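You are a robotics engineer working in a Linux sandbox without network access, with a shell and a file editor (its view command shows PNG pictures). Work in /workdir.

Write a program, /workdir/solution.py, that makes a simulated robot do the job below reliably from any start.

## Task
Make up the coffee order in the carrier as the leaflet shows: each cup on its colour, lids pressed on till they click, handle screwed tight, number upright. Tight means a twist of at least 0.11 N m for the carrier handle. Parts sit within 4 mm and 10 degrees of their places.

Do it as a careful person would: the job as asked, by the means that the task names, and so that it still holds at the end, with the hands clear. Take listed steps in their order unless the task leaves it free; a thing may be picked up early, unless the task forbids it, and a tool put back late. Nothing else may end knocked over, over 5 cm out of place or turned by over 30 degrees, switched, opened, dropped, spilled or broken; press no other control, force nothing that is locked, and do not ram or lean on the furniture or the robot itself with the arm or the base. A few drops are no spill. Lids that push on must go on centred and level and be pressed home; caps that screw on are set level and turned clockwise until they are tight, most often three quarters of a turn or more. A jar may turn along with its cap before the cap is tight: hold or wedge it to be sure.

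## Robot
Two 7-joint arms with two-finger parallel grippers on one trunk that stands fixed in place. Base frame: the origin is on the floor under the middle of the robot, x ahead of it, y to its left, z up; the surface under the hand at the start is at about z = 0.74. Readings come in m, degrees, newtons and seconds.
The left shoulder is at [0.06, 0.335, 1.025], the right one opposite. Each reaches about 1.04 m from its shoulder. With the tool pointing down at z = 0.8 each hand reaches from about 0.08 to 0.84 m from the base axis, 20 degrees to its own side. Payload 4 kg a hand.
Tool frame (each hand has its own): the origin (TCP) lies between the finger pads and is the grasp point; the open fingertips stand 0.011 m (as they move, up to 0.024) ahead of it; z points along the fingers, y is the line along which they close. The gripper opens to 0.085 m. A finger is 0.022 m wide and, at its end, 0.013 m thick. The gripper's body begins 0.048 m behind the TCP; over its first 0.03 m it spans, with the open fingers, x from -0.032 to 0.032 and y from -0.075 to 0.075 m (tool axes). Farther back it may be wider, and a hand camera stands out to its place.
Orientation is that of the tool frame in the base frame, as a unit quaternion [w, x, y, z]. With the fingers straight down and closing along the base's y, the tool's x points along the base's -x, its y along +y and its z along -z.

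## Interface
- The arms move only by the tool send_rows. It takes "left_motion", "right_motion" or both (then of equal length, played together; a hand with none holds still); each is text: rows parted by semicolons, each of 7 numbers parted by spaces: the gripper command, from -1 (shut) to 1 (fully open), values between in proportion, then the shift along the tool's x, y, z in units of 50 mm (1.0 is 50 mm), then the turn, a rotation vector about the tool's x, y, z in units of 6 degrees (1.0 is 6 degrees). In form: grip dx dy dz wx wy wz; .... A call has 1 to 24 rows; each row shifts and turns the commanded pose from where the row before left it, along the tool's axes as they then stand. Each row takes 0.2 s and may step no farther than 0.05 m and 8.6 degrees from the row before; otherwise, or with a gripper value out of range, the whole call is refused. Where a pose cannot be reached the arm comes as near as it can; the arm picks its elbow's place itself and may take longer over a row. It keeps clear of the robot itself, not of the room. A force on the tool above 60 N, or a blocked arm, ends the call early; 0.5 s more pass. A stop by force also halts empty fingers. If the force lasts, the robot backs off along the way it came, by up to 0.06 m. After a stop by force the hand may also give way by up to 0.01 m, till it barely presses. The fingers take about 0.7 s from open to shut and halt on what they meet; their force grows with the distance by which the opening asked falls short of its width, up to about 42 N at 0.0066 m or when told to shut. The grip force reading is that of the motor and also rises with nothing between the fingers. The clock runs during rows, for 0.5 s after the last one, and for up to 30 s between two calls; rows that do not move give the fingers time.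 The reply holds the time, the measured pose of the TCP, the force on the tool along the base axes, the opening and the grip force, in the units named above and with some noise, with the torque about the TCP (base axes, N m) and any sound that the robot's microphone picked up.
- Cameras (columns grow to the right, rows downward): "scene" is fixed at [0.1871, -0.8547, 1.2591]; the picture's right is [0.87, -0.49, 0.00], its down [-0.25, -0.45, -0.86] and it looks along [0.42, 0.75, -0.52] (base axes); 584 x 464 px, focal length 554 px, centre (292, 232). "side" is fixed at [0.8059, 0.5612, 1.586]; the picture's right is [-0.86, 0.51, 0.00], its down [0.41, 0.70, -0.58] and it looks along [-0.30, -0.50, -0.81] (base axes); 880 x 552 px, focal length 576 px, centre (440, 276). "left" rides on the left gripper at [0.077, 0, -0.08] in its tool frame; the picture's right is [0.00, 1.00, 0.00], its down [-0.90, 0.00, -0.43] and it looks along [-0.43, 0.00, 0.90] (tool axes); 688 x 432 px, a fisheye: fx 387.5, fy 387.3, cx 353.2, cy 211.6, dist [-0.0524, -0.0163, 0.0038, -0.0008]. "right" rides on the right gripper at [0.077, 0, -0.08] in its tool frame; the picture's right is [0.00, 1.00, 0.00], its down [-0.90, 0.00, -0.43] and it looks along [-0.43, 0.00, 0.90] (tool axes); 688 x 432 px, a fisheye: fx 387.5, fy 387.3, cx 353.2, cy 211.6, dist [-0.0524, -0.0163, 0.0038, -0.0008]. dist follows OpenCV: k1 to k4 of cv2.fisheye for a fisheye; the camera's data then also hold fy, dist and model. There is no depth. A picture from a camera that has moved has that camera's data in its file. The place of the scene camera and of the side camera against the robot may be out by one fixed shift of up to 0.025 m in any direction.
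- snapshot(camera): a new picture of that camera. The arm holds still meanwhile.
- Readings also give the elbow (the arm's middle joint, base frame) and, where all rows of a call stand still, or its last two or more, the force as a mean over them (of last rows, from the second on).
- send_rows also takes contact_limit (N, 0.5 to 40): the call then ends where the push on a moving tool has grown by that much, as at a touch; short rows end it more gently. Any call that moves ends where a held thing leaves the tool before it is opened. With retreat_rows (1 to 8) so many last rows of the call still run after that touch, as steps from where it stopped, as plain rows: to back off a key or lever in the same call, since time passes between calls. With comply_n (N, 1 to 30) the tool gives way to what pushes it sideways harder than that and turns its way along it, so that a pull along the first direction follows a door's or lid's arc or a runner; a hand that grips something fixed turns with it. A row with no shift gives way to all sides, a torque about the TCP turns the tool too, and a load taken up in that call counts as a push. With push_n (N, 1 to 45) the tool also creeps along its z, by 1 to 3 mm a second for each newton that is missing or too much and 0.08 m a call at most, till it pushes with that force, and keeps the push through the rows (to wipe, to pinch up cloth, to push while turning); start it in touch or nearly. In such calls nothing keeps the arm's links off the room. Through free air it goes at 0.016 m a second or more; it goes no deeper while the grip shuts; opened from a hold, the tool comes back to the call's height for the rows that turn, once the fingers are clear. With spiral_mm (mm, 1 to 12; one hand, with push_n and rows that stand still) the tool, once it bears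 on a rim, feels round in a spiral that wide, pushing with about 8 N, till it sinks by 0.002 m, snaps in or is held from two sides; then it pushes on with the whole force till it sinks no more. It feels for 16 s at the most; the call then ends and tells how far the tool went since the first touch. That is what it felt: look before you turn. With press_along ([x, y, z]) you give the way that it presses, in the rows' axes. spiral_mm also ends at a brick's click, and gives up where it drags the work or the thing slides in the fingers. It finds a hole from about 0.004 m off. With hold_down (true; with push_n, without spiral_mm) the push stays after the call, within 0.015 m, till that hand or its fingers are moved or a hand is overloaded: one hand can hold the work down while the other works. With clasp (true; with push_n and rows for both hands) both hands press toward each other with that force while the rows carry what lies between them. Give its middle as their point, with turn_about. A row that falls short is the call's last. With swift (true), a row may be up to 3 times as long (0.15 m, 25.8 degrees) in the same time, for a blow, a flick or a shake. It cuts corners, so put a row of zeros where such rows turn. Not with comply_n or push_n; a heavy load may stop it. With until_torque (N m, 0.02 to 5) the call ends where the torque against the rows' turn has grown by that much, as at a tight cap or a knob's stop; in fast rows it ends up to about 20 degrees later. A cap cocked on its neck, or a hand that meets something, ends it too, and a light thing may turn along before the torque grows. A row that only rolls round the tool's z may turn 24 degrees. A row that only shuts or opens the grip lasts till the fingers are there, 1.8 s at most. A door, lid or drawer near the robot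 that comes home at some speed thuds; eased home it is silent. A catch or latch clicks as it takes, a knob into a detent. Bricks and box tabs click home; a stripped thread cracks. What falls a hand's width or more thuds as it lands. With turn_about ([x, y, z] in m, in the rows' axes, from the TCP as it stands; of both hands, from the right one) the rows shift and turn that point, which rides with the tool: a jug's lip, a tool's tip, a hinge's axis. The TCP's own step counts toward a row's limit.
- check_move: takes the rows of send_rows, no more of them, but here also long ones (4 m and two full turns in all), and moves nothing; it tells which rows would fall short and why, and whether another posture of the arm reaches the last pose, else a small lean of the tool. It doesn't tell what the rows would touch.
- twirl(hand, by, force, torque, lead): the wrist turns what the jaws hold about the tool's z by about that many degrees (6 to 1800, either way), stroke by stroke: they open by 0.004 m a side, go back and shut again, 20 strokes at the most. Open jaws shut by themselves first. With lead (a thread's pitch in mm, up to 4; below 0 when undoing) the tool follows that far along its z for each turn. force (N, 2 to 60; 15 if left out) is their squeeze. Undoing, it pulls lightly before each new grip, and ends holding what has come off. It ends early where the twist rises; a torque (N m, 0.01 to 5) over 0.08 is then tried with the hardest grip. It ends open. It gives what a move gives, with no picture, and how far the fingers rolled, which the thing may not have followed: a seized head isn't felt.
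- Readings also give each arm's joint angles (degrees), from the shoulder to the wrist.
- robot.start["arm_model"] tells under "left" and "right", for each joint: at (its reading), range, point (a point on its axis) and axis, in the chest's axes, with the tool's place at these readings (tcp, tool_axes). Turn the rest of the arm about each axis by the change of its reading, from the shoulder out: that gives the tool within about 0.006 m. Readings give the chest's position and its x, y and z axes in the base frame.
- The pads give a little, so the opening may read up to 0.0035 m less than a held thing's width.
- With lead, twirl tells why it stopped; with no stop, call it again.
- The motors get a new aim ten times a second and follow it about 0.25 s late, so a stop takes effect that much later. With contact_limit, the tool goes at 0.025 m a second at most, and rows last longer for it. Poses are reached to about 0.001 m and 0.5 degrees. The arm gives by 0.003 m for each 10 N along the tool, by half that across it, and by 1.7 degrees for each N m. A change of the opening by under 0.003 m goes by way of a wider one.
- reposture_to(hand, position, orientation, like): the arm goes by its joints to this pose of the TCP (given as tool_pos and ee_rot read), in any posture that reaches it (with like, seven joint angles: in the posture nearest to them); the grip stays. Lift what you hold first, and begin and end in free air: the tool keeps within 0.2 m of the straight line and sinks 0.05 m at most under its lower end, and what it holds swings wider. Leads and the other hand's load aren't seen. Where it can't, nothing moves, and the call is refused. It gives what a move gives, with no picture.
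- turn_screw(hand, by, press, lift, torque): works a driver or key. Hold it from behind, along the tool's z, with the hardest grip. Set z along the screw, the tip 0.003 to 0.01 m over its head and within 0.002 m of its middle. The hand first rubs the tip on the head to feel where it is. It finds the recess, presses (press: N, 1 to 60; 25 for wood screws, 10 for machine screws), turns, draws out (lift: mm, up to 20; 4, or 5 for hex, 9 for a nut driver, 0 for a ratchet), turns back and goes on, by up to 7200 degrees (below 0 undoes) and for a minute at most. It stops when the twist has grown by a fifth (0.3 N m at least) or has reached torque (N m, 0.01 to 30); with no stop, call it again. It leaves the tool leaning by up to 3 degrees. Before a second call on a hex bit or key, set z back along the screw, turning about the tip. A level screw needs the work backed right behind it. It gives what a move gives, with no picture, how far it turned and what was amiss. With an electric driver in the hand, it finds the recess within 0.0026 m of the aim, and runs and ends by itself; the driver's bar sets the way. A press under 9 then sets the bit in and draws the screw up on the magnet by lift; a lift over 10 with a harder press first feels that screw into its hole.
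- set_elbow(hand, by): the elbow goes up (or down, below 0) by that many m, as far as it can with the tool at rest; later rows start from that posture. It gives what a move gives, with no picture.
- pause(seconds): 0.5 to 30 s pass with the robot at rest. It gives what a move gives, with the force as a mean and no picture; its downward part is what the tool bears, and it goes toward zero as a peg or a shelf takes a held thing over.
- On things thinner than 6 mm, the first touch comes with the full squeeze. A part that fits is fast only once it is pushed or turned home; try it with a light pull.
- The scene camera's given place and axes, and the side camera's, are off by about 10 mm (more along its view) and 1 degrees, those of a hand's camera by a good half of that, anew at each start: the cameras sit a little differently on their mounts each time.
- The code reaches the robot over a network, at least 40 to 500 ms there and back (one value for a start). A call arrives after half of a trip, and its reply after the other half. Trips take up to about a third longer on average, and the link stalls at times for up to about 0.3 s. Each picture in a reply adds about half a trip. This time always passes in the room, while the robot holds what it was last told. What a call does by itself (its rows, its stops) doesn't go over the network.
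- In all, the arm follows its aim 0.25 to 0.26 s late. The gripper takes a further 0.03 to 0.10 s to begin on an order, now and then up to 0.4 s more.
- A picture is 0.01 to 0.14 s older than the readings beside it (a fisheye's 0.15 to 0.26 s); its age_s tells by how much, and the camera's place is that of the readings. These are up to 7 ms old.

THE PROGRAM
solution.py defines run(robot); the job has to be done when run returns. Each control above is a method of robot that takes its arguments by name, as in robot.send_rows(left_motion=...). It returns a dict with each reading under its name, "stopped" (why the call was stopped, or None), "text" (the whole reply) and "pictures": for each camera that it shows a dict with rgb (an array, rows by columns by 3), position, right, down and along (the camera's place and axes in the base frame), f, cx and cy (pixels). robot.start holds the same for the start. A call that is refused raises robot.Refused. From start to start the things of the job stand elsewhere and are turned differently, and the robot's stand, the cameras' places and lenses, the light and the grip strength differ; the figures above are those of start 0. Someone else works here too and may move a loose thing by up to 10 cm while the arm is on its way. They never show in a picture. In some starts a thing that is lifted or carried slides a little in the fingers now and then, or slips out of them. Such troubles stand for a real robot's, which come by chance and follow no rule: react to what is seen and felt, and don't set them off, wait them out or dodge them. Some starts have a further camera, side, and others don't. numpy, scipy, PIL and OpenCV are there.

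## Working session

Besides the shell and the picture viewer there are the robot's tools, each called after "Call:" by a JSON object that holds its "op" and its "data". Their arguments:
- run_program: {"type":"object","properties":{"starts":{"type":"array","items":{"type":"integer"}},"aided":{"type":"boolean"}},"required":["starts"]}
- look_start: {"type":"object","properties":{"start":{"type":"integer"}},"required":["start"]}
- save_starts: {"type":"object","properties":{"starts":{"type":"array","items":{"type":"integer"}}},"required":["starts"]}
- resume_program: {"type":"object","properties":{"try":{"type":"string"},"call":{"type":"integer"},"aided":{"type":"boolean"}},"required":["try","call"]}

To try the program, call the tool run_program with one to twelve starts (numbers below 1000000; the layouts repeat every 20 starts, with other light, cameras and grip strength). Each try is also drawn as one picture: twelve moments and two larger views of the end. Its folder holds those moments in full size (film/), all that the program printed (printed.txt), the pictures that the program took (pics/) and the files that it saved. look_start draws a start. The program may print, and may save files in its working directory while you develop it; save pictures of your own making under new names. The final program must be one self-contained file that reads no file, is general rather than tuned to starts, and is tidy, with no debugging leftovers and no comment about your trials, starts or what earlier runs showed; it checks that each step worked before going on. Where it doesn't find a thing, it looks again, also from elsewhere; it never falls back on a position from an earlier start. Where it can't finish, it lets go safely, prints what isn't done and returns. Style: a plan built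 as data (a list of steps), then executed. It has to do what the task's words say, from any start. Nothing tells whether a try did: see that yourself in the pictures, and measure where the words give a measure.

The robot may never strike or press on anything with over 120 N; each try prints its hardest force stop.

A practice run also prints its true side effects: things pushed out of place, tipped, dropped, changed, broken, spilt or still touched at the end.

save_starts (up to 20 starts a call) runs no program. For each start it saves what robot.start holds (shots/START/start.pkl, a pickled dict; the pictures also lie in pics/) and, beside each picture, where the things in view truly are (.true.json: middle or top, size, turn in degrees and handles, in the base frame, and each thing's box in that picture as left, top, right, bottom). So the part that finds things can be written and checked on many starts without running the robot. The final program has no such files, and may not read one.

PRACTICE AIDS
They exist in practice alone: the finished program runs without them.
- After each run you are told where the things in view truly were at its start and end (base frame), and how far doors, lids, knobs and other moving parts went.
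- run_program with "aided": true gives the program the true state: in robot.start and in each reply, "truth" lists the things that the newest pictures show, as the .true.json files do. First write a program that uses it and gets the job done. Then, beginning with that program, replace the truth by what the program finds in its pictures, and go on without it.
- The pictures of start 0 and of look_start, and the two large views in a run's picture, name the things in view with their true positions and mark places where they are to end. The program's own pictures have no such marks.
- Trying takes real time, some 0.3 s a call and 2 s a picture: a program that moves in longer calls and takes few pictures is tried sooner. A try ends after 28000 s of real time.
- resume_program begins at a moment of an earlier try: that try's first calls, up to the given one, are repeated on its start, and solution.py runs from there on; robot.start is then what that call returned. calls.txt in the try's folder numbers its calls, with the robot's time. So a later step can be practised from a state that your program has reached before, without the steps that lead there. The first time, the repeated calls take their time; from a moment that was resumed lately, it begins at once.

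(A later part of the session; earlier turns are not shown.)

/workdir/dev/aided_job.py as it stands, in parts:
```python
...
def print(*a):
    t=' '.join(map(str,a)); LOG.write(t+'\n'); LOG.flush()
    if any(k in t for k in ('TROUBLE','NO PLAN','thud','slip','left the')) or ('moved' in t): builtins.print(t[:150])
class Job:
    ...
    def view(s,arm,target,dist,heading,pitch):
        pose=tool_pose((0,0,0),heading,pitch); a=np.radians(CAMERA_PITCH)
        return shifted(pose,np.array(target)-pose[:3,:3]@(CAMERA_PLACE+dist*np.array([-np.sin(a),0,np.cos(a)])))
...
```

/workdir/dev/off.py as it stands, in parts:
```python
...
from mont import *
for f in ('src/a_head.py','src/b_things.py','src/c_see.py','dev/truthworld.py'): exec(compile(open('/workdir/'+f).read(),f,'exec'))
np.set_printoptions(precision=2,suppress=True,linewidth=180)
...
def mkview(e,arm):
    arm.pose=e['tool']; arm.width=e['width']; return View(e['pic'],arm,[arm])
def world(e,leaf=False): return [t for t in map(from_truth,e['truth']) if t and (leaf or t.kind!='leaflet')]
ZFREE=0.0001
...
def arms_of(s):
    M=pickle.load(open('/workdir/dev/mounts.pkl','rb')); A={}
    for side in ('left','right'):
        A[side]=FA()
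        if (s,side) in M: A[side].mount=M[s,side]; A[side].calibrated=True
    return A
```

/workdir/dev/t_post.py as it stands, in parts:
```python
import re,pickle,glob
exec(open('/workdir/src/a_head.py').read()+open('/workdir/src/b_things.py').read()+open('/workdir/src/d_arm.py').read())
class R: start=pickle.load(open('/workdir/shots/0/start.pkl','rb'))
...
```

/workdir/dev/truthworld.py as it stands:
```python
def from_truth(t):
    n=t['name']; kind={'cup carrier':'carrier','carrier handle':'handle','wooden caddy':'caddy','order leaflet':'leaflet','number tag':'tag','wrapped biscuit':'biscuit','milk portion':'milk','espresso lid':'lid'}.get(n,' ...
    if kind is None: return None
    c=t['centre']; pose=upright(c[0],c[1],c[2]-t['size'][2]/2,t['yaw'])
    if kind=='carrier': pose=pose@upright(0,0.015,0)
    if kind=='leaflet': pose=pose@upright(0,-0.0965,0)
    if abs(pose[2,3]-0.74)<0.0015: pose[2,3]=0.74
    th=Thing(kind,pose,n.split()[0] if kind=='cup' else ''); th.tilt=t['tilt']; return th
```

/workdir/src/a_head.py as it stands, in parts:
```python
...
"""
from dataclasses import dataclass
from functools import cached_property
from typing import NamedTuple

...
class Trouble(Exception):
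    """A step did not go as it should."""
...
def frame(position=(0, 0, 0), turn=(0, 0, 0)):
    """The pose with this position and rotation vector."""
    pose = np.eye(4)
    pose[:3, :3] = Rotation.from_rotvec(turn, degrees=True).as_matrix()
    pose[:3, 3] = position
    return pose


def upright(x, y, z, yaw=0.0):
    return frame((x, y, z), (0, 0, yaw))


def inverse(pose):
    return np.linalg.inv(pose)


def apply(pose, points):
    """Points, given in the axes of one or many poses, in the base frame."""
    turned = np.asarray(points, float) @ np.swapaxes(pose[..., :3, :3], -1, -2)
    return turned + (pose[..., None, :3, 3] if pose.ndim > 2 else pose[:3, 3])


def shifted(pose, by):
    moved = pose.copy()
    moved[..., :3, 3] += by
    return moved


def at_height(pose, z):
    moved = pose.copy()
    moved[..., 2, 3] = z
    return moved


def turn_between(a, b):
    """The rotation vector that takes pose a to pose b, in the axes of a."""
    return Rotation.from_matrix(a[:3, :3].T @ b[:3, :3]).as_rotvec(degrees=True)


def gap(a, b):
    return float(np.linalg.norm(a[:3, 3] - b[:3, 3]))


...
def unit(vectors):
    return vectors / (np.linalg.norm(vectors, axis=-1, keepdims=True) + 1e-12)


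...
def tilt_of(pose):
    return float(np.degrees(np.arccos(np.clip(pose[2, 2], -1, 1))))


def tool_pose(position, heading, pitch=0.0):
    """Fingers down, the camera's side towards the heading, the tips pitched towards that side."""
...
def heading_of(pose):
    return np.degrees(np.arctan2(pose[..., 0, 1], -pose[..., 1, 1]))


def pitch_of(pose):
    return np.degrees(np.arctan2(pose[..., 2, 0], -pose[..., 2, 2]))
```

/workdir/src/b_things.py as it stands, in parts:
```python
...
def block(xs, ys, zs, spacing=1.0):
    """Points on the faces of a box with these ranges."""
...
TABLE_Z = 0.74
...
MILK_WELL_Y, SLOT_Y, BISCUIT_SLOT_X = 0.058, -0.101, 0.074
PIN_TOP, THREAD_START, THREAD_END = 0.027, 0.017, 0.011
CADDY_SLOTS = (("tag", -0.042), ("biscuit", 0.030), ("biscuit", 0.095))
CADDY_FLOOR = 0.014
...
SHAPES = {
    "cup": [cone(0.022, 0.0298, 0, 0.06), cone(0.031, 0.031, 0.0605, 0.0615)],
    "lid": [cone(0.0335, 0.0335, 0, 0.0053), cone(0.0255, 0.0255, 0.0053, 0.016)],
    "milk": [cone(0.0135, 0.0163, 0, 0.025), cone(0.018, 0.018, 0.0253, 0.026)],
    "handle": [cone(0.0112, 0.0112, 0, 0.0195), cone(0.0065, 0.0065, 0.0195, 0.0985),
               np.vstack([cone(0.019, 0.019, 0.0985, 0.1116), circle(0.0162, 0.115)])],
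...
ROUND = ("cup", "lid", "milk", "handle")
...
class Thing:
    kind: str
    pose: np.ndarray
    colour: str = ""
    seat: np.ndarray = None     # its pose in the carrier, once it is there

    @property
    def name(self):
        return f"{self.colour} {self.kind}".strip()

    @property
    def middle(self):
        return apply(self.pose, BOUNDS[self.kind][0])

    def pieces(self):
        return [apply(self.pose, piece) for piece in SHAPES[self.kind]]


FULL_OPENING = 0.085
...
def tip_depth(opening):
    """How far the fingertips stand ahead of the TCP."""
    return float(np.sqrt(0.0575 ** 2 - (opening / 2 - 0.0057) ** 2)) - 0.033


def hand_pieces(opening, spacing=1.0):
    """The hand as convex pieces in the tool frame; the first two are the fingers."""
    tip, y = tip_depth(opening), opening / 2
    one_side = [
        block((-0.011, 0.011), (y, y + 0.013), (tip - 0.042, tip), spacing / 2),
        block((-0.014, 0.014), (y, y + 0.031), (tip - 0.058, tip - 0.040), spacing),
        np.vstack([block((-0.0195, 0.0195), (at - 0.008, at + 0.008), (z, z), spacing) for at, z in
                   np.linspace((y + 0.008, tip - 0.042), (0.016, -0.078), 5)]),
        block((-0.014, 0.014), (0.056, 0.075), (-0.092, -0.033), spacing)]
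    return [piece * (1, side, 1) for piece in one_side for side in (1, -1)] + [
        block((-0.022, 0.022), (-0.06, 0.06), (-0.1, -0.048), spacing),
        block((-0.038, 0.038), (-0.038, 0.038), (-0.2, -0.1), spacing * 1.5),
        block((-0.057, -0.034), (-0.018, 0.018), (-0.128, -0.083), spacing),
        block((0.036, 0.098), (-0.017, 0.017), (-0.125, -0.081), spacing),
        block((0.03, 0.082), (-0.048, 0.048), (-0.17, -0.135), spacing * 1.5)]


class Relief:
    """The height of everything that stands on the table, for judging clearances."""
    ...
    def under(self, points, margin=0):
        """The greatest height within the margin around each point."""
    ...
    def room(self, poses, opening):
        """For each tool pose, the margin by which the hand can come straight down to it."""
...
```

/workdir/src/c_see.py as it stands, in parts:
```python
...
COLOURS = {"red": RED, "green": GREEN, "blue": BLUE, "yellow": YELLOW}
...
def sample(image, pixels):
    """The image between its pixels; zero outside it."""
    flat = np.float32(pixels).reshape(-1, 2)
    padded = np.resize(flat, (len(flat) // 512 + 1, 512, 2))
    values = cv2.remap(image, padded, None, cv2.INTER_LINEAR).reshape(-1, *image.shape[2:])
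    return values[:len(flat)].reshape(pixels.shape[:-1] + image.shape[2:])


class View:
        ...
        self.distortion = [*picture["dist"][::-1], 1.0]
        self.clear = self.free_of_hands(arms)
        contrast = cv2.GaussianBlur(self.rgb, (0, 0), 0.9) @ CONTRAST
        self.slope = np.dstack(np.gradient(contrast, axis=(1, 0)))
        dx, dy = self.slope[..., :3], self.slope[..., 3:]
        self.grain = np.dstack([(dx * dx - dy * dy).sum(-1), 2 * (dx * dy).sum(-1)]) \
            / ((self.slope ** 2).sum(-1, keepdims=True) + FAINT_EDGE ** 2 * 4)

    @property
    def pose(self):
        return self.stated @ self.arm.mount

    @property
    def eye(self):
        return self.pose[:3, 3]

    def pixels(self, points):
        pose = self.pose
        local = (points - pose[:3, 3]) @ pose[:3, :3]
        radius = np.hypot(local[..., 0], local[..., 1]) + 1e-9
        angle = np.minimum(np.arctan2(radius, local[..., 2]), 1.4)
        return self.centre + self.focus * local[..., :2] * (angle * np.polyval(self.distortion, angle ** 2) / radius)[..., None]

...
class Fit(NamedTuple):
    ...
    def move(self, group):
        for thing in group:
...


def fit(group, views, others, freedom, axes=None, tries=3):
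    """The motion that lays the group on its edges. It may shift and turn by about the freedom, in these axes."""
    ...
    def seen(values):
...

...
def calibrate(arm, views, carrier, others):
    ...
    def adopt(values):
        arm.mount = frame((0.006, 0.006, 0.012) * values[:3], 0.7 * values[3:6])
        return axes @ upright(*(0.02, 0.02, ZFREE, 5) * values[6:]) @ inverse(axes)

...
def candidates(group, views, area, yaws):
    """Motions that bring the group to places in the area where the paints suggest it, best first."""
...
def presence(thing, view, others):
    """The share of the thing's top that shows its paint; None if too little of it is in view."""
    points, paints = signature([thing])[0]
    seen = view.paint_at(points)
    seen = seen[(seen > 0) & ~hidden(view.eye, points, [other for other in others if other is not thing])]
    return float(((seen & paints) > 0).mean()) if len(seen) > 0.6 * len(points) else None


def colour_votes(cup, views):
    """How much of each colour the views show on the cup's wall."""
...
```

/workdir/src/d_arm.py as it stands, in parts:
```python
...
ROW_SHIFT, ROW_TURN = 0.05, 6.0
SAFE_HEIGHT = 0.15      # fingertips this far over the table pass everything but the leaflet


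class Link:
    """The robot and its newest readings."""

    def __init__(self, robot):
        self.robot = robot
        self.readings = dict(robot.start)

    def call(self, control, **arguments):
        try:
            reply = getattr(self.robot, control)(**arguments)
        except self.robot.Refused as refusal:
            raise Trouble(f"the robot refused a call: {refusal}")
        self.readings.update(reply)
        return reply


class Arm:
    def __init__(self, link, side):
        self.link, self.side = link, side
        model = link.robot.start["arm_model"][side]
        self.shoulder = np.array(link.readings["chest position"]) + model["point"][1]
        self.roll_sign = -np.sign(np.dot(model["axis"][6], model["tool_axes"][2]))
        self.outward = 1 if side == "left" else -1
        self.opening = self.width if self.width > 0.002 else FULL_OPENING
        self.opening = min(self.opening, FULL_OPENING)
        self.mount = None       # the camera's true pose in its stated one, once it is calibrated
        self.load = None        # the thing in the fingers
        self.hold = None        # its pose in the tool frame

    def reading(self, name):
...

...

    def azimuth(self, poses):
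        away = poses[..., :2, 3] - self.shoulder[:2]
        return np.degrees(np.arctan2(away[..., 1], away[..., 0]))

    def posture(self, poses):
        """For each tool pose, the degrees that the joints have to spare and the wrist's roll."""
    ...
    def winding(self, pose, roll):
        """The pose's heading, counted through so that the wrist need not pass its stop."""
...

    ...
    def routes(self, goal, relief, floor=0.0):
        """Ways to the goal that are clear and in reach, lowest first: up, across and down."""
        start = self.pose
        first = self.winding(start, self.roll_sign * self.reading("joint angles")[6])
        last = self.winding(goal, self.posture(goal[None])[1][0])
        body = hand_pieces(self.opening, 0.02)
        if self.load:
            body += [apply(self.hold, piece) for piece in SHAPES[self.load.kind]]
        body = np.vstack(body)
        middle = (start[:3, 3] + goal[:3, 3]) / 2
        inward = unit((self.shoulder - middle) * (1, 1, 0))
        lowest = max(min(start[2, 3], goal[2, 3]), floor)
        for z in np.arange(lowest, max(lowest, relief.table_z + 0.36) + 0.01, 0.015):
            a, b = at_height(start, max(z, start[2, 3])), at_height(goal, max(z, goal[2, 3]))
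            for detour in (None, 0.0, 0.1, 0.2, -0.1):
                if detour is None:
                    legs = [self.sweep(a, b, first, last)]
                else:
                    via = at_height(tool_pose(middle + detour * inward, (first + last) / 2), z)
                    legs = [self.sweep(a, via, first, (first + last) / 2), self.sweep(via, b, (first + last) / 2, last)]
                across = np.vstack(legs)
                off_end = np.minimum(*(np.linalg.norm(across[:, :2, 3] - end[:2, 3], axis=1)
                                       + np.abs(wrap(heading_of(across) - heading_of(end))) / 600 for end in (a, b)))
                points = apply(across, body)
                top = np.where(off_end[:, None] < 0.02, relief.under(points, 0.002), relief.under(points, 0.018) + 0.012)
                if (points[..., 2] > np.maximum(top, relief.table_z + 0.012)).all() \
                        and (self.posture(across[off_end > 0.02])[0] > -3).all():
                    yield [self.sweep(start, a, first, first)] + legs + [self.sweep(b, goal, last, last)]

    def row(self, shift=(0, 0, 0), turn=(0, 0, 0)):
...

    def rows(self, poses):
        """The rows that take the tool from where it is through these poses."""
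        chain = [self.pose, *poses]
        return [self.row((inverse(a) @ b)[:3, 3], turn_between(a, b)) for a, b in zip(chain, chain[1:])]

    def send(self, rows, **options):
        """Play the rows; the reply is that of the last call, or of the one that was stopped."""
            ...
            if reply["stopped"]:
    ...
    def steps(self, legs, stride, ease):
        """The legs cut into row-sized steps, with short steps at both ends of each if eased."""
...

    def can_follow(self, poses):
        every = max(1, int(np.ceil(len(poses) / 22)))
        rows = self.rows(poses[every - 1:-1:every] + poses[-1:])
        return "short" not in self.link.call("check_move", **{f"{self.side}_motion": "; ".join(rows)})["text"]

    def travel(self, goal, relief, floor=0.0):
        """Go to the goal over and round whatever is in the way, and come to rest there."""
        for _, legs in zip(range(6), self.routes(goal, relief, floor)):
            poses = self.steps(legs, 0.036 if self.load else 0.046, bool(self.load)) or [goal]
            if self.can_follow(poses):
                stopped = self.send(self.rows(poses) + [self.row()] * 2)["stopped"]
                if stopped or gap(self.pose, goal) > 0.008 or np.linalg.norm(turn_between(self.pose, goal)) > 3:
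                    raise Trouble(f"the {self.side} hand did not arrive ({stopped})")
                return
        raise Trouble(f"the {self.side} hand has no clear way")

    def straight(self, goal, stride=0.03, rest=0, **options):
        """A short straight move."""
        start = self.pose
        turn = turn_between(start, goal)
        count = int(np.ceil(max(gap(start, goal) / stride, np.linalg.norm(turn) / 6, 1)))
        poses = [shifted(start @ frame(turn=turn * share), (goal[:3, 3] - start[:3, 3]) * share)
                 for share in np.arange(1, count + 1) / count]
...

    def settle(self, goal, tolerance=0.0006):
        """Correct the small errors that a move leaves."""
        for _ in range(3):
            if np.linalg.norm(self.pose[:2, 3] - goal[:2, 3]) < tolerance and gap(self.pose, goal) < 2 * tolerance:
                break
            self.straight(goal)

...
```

```bash
cd /workdir; python - <<'E'
import re
s=open('src/c_see.py').read()
s=s.replace("(0.02, 0.02, ZFREE, 5)","(0.02, 0.02, 0.01, 5)")
open('src/c_see.py','w').write(s)

s=open('src/a_head.py').read()
s=s.replace("from dataclasses import dataclass\nfrom functools import cached_property\n","from dataclasses import dataclass, replace\nfrom functools import cached_property\nfrom itertools import islice, permutations\n")
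s=s.replace('''    return np.degrees(np.arctan2(pose[..., 2, 0], -pose[..., 2, 2]))
''','''    return np.degrees(np.arctan2(pose[..., 2, 0], -pose[..., 2, 2]))


def levelled(pose):
    """The nearest tool pose whose fingers close along a level line."""
    return tool_pose(pose[..., :3, 3], heading_of(pose), pitch_of(pose))
''')
open('src/a_head.py','w').write(s)

s=open('src/b_things.py').read()
s=s.replace('''    seat: np.ndarray = None     # its pose in the carrier, once it is there
''','''    base: "Thing" = None    # the carrier or the caddy, if it stands in one
    placed: bool = False
''')
s=s.replace('''        block((0.03, 0.082), (-0.048, 0.048), (-0.17, -0.135), spacing * 1.5)]''','''        block((0.03, 0.082), (-0.048, 0.048), (-0.17, -0.135), spacing * 1.5),
        block((-0.048, 0.048), (-0.048, 0.048), (-0.36, -0.2), spacing * 3)]''')
s=s.replace("PIN_TOP, THREAD_START, THREAD_END = 0.027, 0.017, 0.011","PIN_TOP, THREAD_START, THREAD_END, LID_SEAT = 0.027, 0.017, 0.011, 0.057")
open('src/b_things.py','w').write(s)

s=open('src/d_arm.py').read()
s=s.replace('''        self.opening = self.width if self.width > 0.002 else FULL_OPENING
        self.opening = min(self.opening, FULL_OPENING)
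        self.mount = None       # the camera's true pose in its stated one, once it is calibrated
''','''        self.opening = FULL_OPENING
        self.mount = np.eye(4)  # the camera's true pose in its stated one
        self.calibrated = False
''')
s=s.replace('''    def azimuth(self''','''    @property
    def roll(self):
        return self.roll_sign * self.reading("joint angles")[6]

    def azimuth(self''')
s=s.replace('self.winding(start, self.roll_sign * self.reading("joint angles")[6])','self.winding(start, self.roll)')
s=s.replace('''        body = hand_pieces(self.opening, 0.02)
        if self.load:
            body += [apply(self.hold, piece) for piece in SHAPES[self.load.kind]]
        body = np.vstack(body)
''','''        body = np.vstack(hand_pieces(self.opening, 0.02))
        sag = np.zeros(len(body))
        if self.load:
            load = apply(self.hold, np.vstack(SHAPES[self.load.kind]))
            body, sag = np.vstack([body, load]), np.append(sag, np.full(len(load), SLIDE))
''')
s=s.replace("if (points[..., 2] > np.maximum(top, relief.table_z + 0.012)).all() \\","if (points[..., 2] - sag > np.maximum(top, relief.table_z + 0.012)).all() \\")
s=s.replace("SAFE_HEIGHT = 0.15      # fingertips this far over the table pass everything but the leaflet","HOVER = 0.17            # a hand this far over the table passes everything but the leaflet\nSLIDE = 0.014           # room for a carried thing to slide down in the fingers")
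s=s.replace('''        chain = [self.pose, *poses]
        return [self.row((inverse(a) @ b)[:3, 3], turn_between(a, b)) for a, b in zip(chain, chain[1:])]
''','''        chain = [self.pose]
        for pose in poses:
            chain += between(chain[-1], pose, 0.049, 8.4)
        return [self.row((inverse(a) @ b)[:3, 3], turn_between(a, b)) for a, b in zip(chain, chain[1:])]
''')
s=s.replace('''class Link:''','''def between(start, goal, stride, swing):
    """Poses on the straight way to the goal, no more than the stride and the swing apart."""
    turn = turn_between(start, goal)
    count = int(np.ceil(max(gap(start, goal) / stride, np.linalg.norm(turn) / swing, 1)))
    return [shifted(start @ frame(turn=turn * share), (goal[:3, 3] - start[:3, 3]) * share)
            for share in np.arange(1, count + 1) / count]


class Link:''')
a=s.index("    def can_follow("); b=s.index("    def settle(")
s=s[:a]+'''    def can_follow(self, poses):
        every = int(np.ceil(len(poses) / 22))
        chain = [self.pose, *poses[every - 1:-1:every], poses[-1]]
        rows = "; ".join(self.row((inverse(a) @ b)[:3, 3], turn_between(a, b)) for a, b in zip(chain, chain[1:]))
        return "short" not in self.link.call("check_move", **{f"{self.side}_motion": rows})["text"]

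    def travel(self, goal, relief, floor=0.0):
        """Go to the goal over and round whatever is in the way; whether there was a way."""
        for legs in islice(self.routes(goal, relief, floor), 8):
            poses = self.steps(legs, 0.036 if self.load else 0.046, bool(self.load)) or [goal]
            if self.can_follow(poses):
                stopped = self.send(self.rows(poses) + [self.row()] * 2)["stopped"]
                if stopped or gap(self.pose, goal) > 0.01 or np.linalg.norm(turn_between(self.pose, goal)) > 4:
                    raise Trouble(f"the {self.side} hand did not arrive: {stopped}")
                return True
        return False

    def straight(self, goal, stride=0.03, rest=0, **options):
        """A short straight move; gives the reply."""
        return self.send(self.rows(between(self.pose, goal, stride, 6)) + [self.row()] * rest, **options)

'''+s[b:]
open('src/d_arm.py','w').write(s)
E
cat > src/e_grip.py <<'E'
# ---------------------------------------------------------------- choosing a grip

class Grip(NamedTuple):
    width: float        # of the thing between the pads
    opening: float      # of the fingers round it
    squeeze: float      # by how much less than the width they are asked to open
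    pinch: float        # height over the thing's foot at which the pads meet it
    overlap: float      # how far the fingertips may reach past that


GRIPS = {
    "handle": Grip(0.038, 0.058, 0.008, 0.107, 0.014),
    "milk": Grip(0.036, 0.048, 0.004, 0.0255, 0.011),
    "cup": Grip(0.060, 0.076, 0.004, 0.061, 0.023),
    "lid": Grip(0.052, 0.072, 0.006, 0.013, 0.0062),
    "biscuit": Grip(0.028, 0.042, 0.004, 0.048, 0.014),
    "tag": Grip(0.050, 0.063, 0.004, 0.048, 0.014),
}
SHAFT_GRIPS = [Grip(0.013, 0.048, 0.008, pinch, 0.016) for pinch in (0.075, 0.06, 0.048)]
PITCHES = (0, -8, 8, -14, 14, -20, 20, -27, 27, -35, 35)
RIGHTING_PITCHES = (-35, 35, -45, 45, -55, 55, -65, 65)
HEADINGS = np.arange(0, 360, 10.0)


class Transfer(NamedTuple):
    """How one hand takes a thing from where it is to its seat."""
    score: float
    arm: Arm
    grip: Grip
    take: np.ndarray    # the tool's pose as it grips
    spin: np.ndarray    # the thing's pose in its seat


def grasp(grip, pitch):
    """The tool's pose in the axes of the thing that it grips."""
    pose = tool_pose((0, 0, grip.pinch), 90, pitch)
    past = (grip.overlap - 0.011 * abs(np.sin(np.radians(pitch)))) / np.cos(np.radians(pitch))
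    return shifted(pose, pose[:3, 2] * (np.clip(past, 0.002, 0.009 if abs(pitch) > 35 else 1) - tip_depth(grip.width)))


def merit(arm, poses, room, table_z):
    """How good each pose is to work in and to come down to, -inf where it will not do; and the wrist's roll."""
    spare, roll = arm.posture(poses)
    spare = np.minimum(spare, arm.posture(at_height(poses, table_z + HOVER))[0])
    value = 2.2 * np.log(np.maximum(room, 1e-4) / 0.026) + np.minimum(spare, 18) / 6
    return np.where((room > 0) & (spare > 0), value, -np.inf), roll


def transfers(arms, thing, seat, relief):
    """The ways to take the thing to the seat's pose, best first."""
    tilt, found = tilt_of(thing.pose), []
    put_yaws = take_yaws = HEADINGS if thing.kind in ROUND else np.array([0.0, 180.0])
    if thing.kind in ROUND and tilt > 4:
        take_yaws = np.degrees(np.arctan2(thing.pose[2, 1], thing.pose[2, 0])) + np.array([-90.0, 90.0])
    take_spins, put_spins = (np.array([upright(0, 0, 0, yaw) for yaw in yaws]) for yaws in (take_yaws, put_yaws))
    for grip in [GRIPS[thing.kind]] + (SHAFT_GRIPS if thing.kind == "handle" and tilt > 30 else []):
        for pitch in RIGHTING_PITCHES if tilt > 45 else PITCHES:
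            takes, puts = thing.pose @ take_spins @ grasp(grip, pitch), seat @ put_spins @ grasp(grip, pitch)
            usable = (np.abs(takes[:, 2, 1]) < 0.25) & (np.abs(pitch_of(takes)) < 60)
            takes = levelled(takes)
            if tilt > 45:
                corner = takes[:, 2, 3] + tip_depth(grip.width) * takes[:, 2, 2] - 0.011 * np.abs(takes[:, 2, 0])
                takes[:, :3, 3] += takes[:, :3, 2] * (np.maximum(relief.table_z + 0.0012 - corner, 0) / takes[:, 2, 2])[:, None]
            take_room, put_room = np.where(usable, relief.room(takes, grip.opening), -1), relief.room(puts, grip.opening)
            for arm in arms:
                take_merit, take_roll = merit(arm, takes, take_room, relief.table_z)
                put_merit, put_roll = merit(arm, puts, put_room, relief.table_z)
                score = (take_merit[:, None] + put_merit - (np.abs(pitch_of(takes))[:, None] + abs(pitch)) / 18
                         - np.abs(take_roll[:, None] - put_roll) / 150 - np.abs(take_roll - arm.roll)[:, None] / 250
                         + 3 * arm.outward * thing.pose[1, 3])
                if thing.kind not in ROUND and tilt < 45:
                    score -= 8 * (1 - np.eye(2))    # the side that faced the customer is to face outward
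                i, j = np.unravel_index(score.argmax(), score.shape)
                if np.isfinite(score[i, j]):
                    found.append(Transfer(float(score[i, j]), arm, grip, takes[i], put_spins[j] @ inverse(take_spins[i])))
    return sorted(found, key=lambda transfer: -transfer.score)


E
cat > src/f_scene.py <<'E'
# ---------------------------------------------------------------- knowing where things are

PARTS = {"lid": 4, "milk": 2, "handle": 1, "cup": 4}    # those that lie loose on the table, in the order of the search
TILTS = {"handle": (0, 85, 70), "milk": (0, 80), "biscuit": (90,), "tag": (90,)}    # the ways in which they may rest
TABLE_AREA = ((0.18, 1.0), (-0.68, 0.68))
ENOUGH = 0.42           # the support at which a fit is believed


def resting(kind, tilt, z):
    """A thing of this kind that rests with this tilt on the plane at height z."""
    thing = Thing(kind, frame(turn=(tilt, 0, 0)))
    thing.pose[2, 3] = z - np.vstack(thing.pieces())[:, 2].min()
    return thing


def around(*poses, reach=0.15):
    places = np.array([pose[:2, 3] for pose in poses])
    return np.transpose([places.min(0) - reach, places.max(0) + reach])


def best_views(views, thing, count=4):
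    """The views that show the thing largest and nearest to their middles."""
    def worth(view):
        way = thing.middle - view.eye
        shown = sample(view.clear, view.pixels(np.vstack(thing.pieces()))).mean()
        return shown * (unit(way) @ view.pose[:3, 2]) ** 2 / np.linalg.norm(way)
    return sorted(views, key=worth)[-count:]


class Scene:
    """The things on the table, as far as they are known."""

    def __init__(self):
        self.things, self.table_z = [], TABLE_Z

    def all(self, kind):
        return [thing for thing in self.things if thing.kind == kind]

    @property
    def carrier(self):
        return self.all("carrier")[0]

    def group(self, base):
        return [base] + [thing for thing in self.things if thing.base is base]

    def relief(self, *without):
        return Relief([thing for thing in self.things if thing not in without], self.table_z)

    def sightings(self, group, views, area, count, without=()):
        """Copies of the group at the places where the views bear it out, with their worth, best first."""
        base, found = group[0], []
        others = [thing for thing in self.things if thing not in group and thing not in without]
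        relief, lying = Relief(others, self.table_z), tilt_of(base.pose) > 20
        if base.kind == "leaflet":
            yaws = np.arange(-150, -29, 3.0)
        elif base.kind in ROUND and not lying:
            yaws = [0.0]
        else:
            yaws = np.arange(0, 360, 4.0 if base.kind in ("carrier", "caddy") else 12.0)
        turn = (5, 5, 6) if lying else (0, 0, 2 * (len(yaws) > 1))
        freedom = (0.005, 0.005, 0.003 * lying, *turn)
        for likeness, motion in islice(candidates(group, views, area, yaws), 200):
            copies = [replace(thing, pose=motion @ thing.pose) for thing in group]
            spots = np.array([copies[0].pose[:3, 3], copies[0].middle])
            if (relief.under(spots) > spots[:, 2] + (0.008 if lying else 0.003)).any() \
                    or any(np.linalg.norm(copies[0].middle - seen[0].middle) < 0.03 for _, _, seen in found):
                continue
            result = fit(copies, best_views(views, copies[0]), others, freedom, tries=2)
            result.move(copies)
            found.append((likeness * result.support, result.support, copies))
            if len(found) >= count + 3:
                break
        return sorted(((worth, copies) for worth, support, copies in found if support > ENOUGH), key=lambda item: -item[0])

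    def search(self, kind, views, area, count=1, without=()):
        """New things of this kind in whatever way they rest, best first."""
        found = []
        for tilt in TILTS.get(kind, (0,)):
            if sum(worth > 0.3 for worth, _ in found) < count:
                found += self.sightings([resting(kind, tilt, self.table_z)], views, area, count, without)
        return [copies[0] for worth, copies in sorted(found, key=lambda item: -item[0]) if worth > 0.1][:count]

    def take_stock(self, views):
        """Add whatever is still missing; whether everything is known now."""
        if not self.all("caddy"):
            caddy = resting("caddy", 0, self.table_z)
            contents = [Thing(kind, caddy.pose @ upright(x, 0, CADDY_FLOOR)) for kind, x in CADDY_SLOTS]
            for _, (caddy, *contents) in self.sightings([caddy] + contents, views, TABLE_AREA, 1)[:1]:
                self.things += [caddy] + [replace(thing, base=caddy) for thing in contents]
        for kind, count in PARTS.items():
            if len(self.all(kind)) < count:
                self.things += self.search(kind, views, TABLE_AREA, count - len(self.all(kind)))
        cups = self.all("cup")
        if len(cups) < 4 or not self.all("caddy") or any(len(self.all(kind)) < count for kind, count in PARTS.items()):
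            return False
        votes = np.array([colour_votes(cup, views) for cup in cups], float)
        shares = votes / (votes.sum(1, keepdims=True) + 10)
        order = max(permutations(range(4)), key=lambda order: shares[range(4), order].sum())
        for cup, colour in zip(cups, order):
            cup.colour = list(COLOURS)[colour]
        return np.sort(shares[range(4), order])[1] > 0.5

    def track(self, thing, views):
        """Correct the thing's pose; whether the views show it about where it was thought to be."""
        group, axes = self.group(thing), frame(thing.middle)
        if thing.kind in ("carrier", "caddy"):
            freedom = (0.003, 0.003, 0.001, 0, 0, 1)
        elif tilt_of(thing.pose) > 20:
            freedom = (0.003, 0.003, 0.002, 3, 3, 3)
        elif thing.kind in ROUND:
            freedom = (0.003, 0.003, 0.0006, 0, 0, 0)
        else:
            freedom, axes = (0.0012, 0.0008, 0.0003, 3.5, 1, 1.5), thing.pose
        result = fit(group, views, self.things, freedom, axes)
        if result.support > ENOUGH:
            result.move(group)
        return result.support > ENOUGH

    def find_again(self, thing, views, area):
        """Look for a thing that is not where it was; whether it was found."""
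        if thing.kind in ("carrier", "caddy"):
            found = [copies for _, copies in self.sightings(self.group(thing), views, area, 1)]
        else:
            found = [[new] for new in self.search(thing.kind, views, area, without=[thing])]
        if found:
            for member, copy in zip(self.group(thing), found[0]):
                member.pose = copy.pose
            thing.base, thing.placed = None, False
        return bool(found)

    def strays(self, view, *poses):
        """The loose things near these poses that the view should show and does not."""
        near = [thing for thing in self.things if thing.kind in PARTS and thing.base is None
                and min(gap(thing.pose, at_height(pose, self.table_z)) for pose in poses) < 0.22]
        return [thing for thing in near if presence(thing, view, self.things) < 0.35 and not self.track(thing, [view])]


E
sed -i 's/    """The share of the thing.s top that shows its paint; None if too little of it is in view."""/    """The share of the thing'"'"'s top that shows its paint; 1 if too little of it is in view to doubt it."""/; s/if len(seen) > 0.6 \* len(points) else None/if len(seen) > 0.8 * len(points) else 1.0/' src/c_see.py
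cd dev; sed -i "s#'src/c_see.py','dev/truthworld.py'#'src/c_see.py','src/d_arm.py','src/e_grip.py','src/f_scene.py','dev/truthworld.py'#" off.py; cat > t_stock.py <<'E'
import off
from off import *
f0=off.fit
def spy(group,*a,**k):
    r=f0(group,*a,**k); sup.setdefault(group[0].kind,[]).append(round(r.support,2)); return r
off.fit=spy
for s in map(int,sys.argv[1:]):
    L=load(s); A=arms_of(s); es=[e for e in L if e['tag'] in('survey','calib')]; V=[mkview(e,A[e['side']]) for e in es]
    W=[]; sup={}
    for e in es:
        for t in world(e,True):
            if not any(t.name==o.name and gap(t.pose,o.pose)<0.01 for o in W): W.append(t)
    S=Scene(); t0=time.time()
    for k in('carrier','leaflet'): S.things+=S.search(k,V[:6],TABLE_AREA)
    t1=time.time(); ok=S.take_stock(V)
    print(s,ok,round(t1-t0),round(time.time()-t1),' '.join(f"{t.name}:{min([gap(t.pose,o.pose) for o in W if o.name==t.name] or [9])*1000:.1f}" for t in S.things)); print('   ',sup)
E
(python t_stock.py 0 9 104 101 > /tmp/o1 2>&1 & python t_stock.py 110 112 119 115 >/tmp/o2 2>&1; wait); cat /tmp/o1 /tmp/o2
```

```text
0 True 7 18 carrier:0.9 leaflet:9000.0 caddy:1.3 tag:1.6 biscuit:1.2 biscuit:0.8 lid:1.0 lid:1.8 lid:0.4 lid:1.0 milk:0.4 milk:1.3 handle:0.4 green cup:0.8 yellow cup:1.0 blue cup:0.3 red cup:0.5
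    {'carrier': [0.77], 'leaflet': [0.82, 0.38, 0.52, 0.46], 'caddy': [0.79, 0.3], 'lid': [0.86, 0.86, 0.84, 0.81, 0.0, 0.16, 0.03], 'milk': [0.65, 0.65, 0.18, 0.1, 0.16], 'handle': [0.67, 0.23, 0.04, 0.07], 'cup': [0.73, 0.74, 0.77, 0.7, 0.02, 0.09, 0.07]}
9 True 8 19 carrier:0.5 leaflet:6.2 caddy:1.2 tag:1.1 biscuit:1.1 biscuit:1.2 lid:0.7 lid:0.5 lid:1.0 lid:1.1 milk:0.8 milk:1.2 handle:1.0 green cup:0.7 red cup:0.8 yellow cup:1.3 blue cup:1.3
    {'carrier': [0.83], 'leaflet': [0.68, 0.38, 0.28, 0.4], 'caddy': [0.87, 0.41, 0.14], 'lid': [0.85, 0.87, 0.87, 0.83, 0.04, 0.32, 0.0], 'milk': [0.63, 0.59, 0.07, 0.0, 0.22], 'handle': [0.7, 0.2, 0.2, 0.07], 'cup': [0.74, 0.76, 0.7, 0.19, 0.79, 0.0, 0.04]}
104 False 8 20 carrier:1.2 leaflet:6.3 caddy:1.7 tag:1.7 biscuit:1.8 biscuit:1.3 lid:1.4 lid:0.2 lid:0.7 lid:0.3 milk:1.1 milk:0.8 handle:2.0 cup:9000.0 cup:9000.0 cup:9000.0
    {'carrier': [0.79], 'leaflet': [0.58, 0.37, 0.39, 0.47], 'caddy': [0.83, 0.07, 0.42, 0.11], 'lid': [0.86, 0.87, 0.91, 0.81, 0.0, 0.16, 0.17], 'milk': [0.66, 0.67, 0.15, 0.15, 0.16], 'handle': [0.7, 0.2, 0.04, 0.13], 'cup': [0.66, 0.76, 0.8, 0.09, 0.09, 0.12, 0.1]}
101 False 7 38 carrier:2.6 leaflet:9000.0 caddy:2.6 tag:2.4 biscuit:2.8 biscuit:3.1 lid:2.2 lid:4.4 lid:4.8 lid:1.0 milk:3.2 milk:1.9 cup:9000.0 cup:9000.0 cup:9000.0
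    {'carrier': [0.49], 'leaflet': [0.8, 0.5, 0.55, 0.33], 'caddy': [0.65, 0.26], 'lid': [0.5, 0.46, 0.47, 0.58, 0.21, 0.05, 0.06], 'milk': [0.44, 0.48, 0.18, 0.06, 0.0], 'handle': [0.33, 0.15, 0.14, 0.18, 0.2, 0.39, 0.26, 0.05, 0.16, 0.1, 0.23, 0.12], 'cup': [0.51, 0.4, 0.5, 0.63, 0.03, 0.03, 0.03]}
110 True 7 18 carrier:1.2 leaflet:7.3 caddy:1.2 tag:1.3 biscuit:1.5 biscuit:1.2 lid:1.7 lid:0.5 lid:1.2 lid:0.5 milk:0.3 milk:0.4 handle:0.9 red cup:1.3 green cup:2.0 blue cup:0.7 yellow cup:0.9
    {'carrier': [0.85], 'leaflet': [0.73, 0.47, 0.41, 0.54], 'caddy': [0.82, 0.16], 'lid': [0.85, 0.85, 0.86, 0.8, 0.0, 0.0, 0.06], 'milk': [0.72, 0.71, 0.15, 0.17, 0.18], 'handle': [0.76, 0.06, 0.18, 0.02], 'cup': [0.77, 0.76, 0.79, 0.76, 0.01, 0.05, 0.18]}
112 True 7 19 carrier:1.9 leaflet:0.8 caddy:1.2 tag:0.8 biscuit:0.7 biscuit:0.8 lid:0.4 lid:1.3 lid:0.6 lid:0.6 milk:0.5 milk:0.9 handle:0.6 red cup:0.4 green cup:1.1 yellow cup:0.9 blue cup:1.3
    {'carrier': [0.71], 'leaflet': [0.76, 0.33, 0.39, 0.41], 'caddy': [0.81, 0.36, 0.56], 'lid': [0.87, 0.77, 0.87, 0.76, 0.04, 0.03, 0.03], 'milk': [0.78, 0.72, 0.22, 0.17, 0.17], 'handle': [0.6, 0.09, 0.13, 0.17], 'cup': [0.78, 0.72, 0.75, 0.71, 0.24, 0.08, 0.0]}
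119 True 8 20 carrier:1.5 leaflet:3.8 caddy:2.1 tag:2.1 biscuit:2.1 biscuit:2.1 lid:2.0 lid:1.3 lid:1.7 lid:2.7 milk:1.7 milk:1.0 handle:1.1 blue cup:1.2 green cup:1.1 yellow cup:1.2 red cup:0.9
    {'carrier': [0.82], 'leaflet': [0.64, 0.34, 0.36, 0.37], 'caddy': [0.84, 0.41, 0.28, 0.43], 'lid': [0.86, 0.9, 0.86, 0.88, 0.0, 0.0, 0.17], 'milk': [0.71, 0.68, 0.1, 0.21, 0.21], 'handle': [0.73, 0.11, 0.24, 0.05], 'cup': [0.75, 0.66, 0.8, 0.74, 0.2, 0.07, 0.03]}
115 False 7 37 carrier:4.7 leaflet:9000.0 caddy:3.6 tag:4.0 biscuit:2.6 biscuit:2.9 lid:4.0 lid:3.8 lid:3.7 lid:4.7 milk:6.3 milk:4.5 cup:9000.0 cup:9000.0 cup:9000.0 cup:9000.0
    {'carrier': [0.7], 'leaflet': [0.67, 0.37, 0.33, 0.31], 'caddy': [0.56, 0.34, 0.2, 0.32], 'lid': [0.68, 0.71, 0.73, 0.56, 0.02, 0.1, 0.02], 'milk': [0.57, 0.69, 0.13, 0.09, 0.22], 'handle': [0.39, 0.05, 0.06, 0.11, 0.3, 0.32, 0.27, 0.28, 0.25, 0.07, 0.28, 0.28], 'cup': [0.67, 0.69, 0.67, 0.54, 0.25, 0.07, 0.15]}
```

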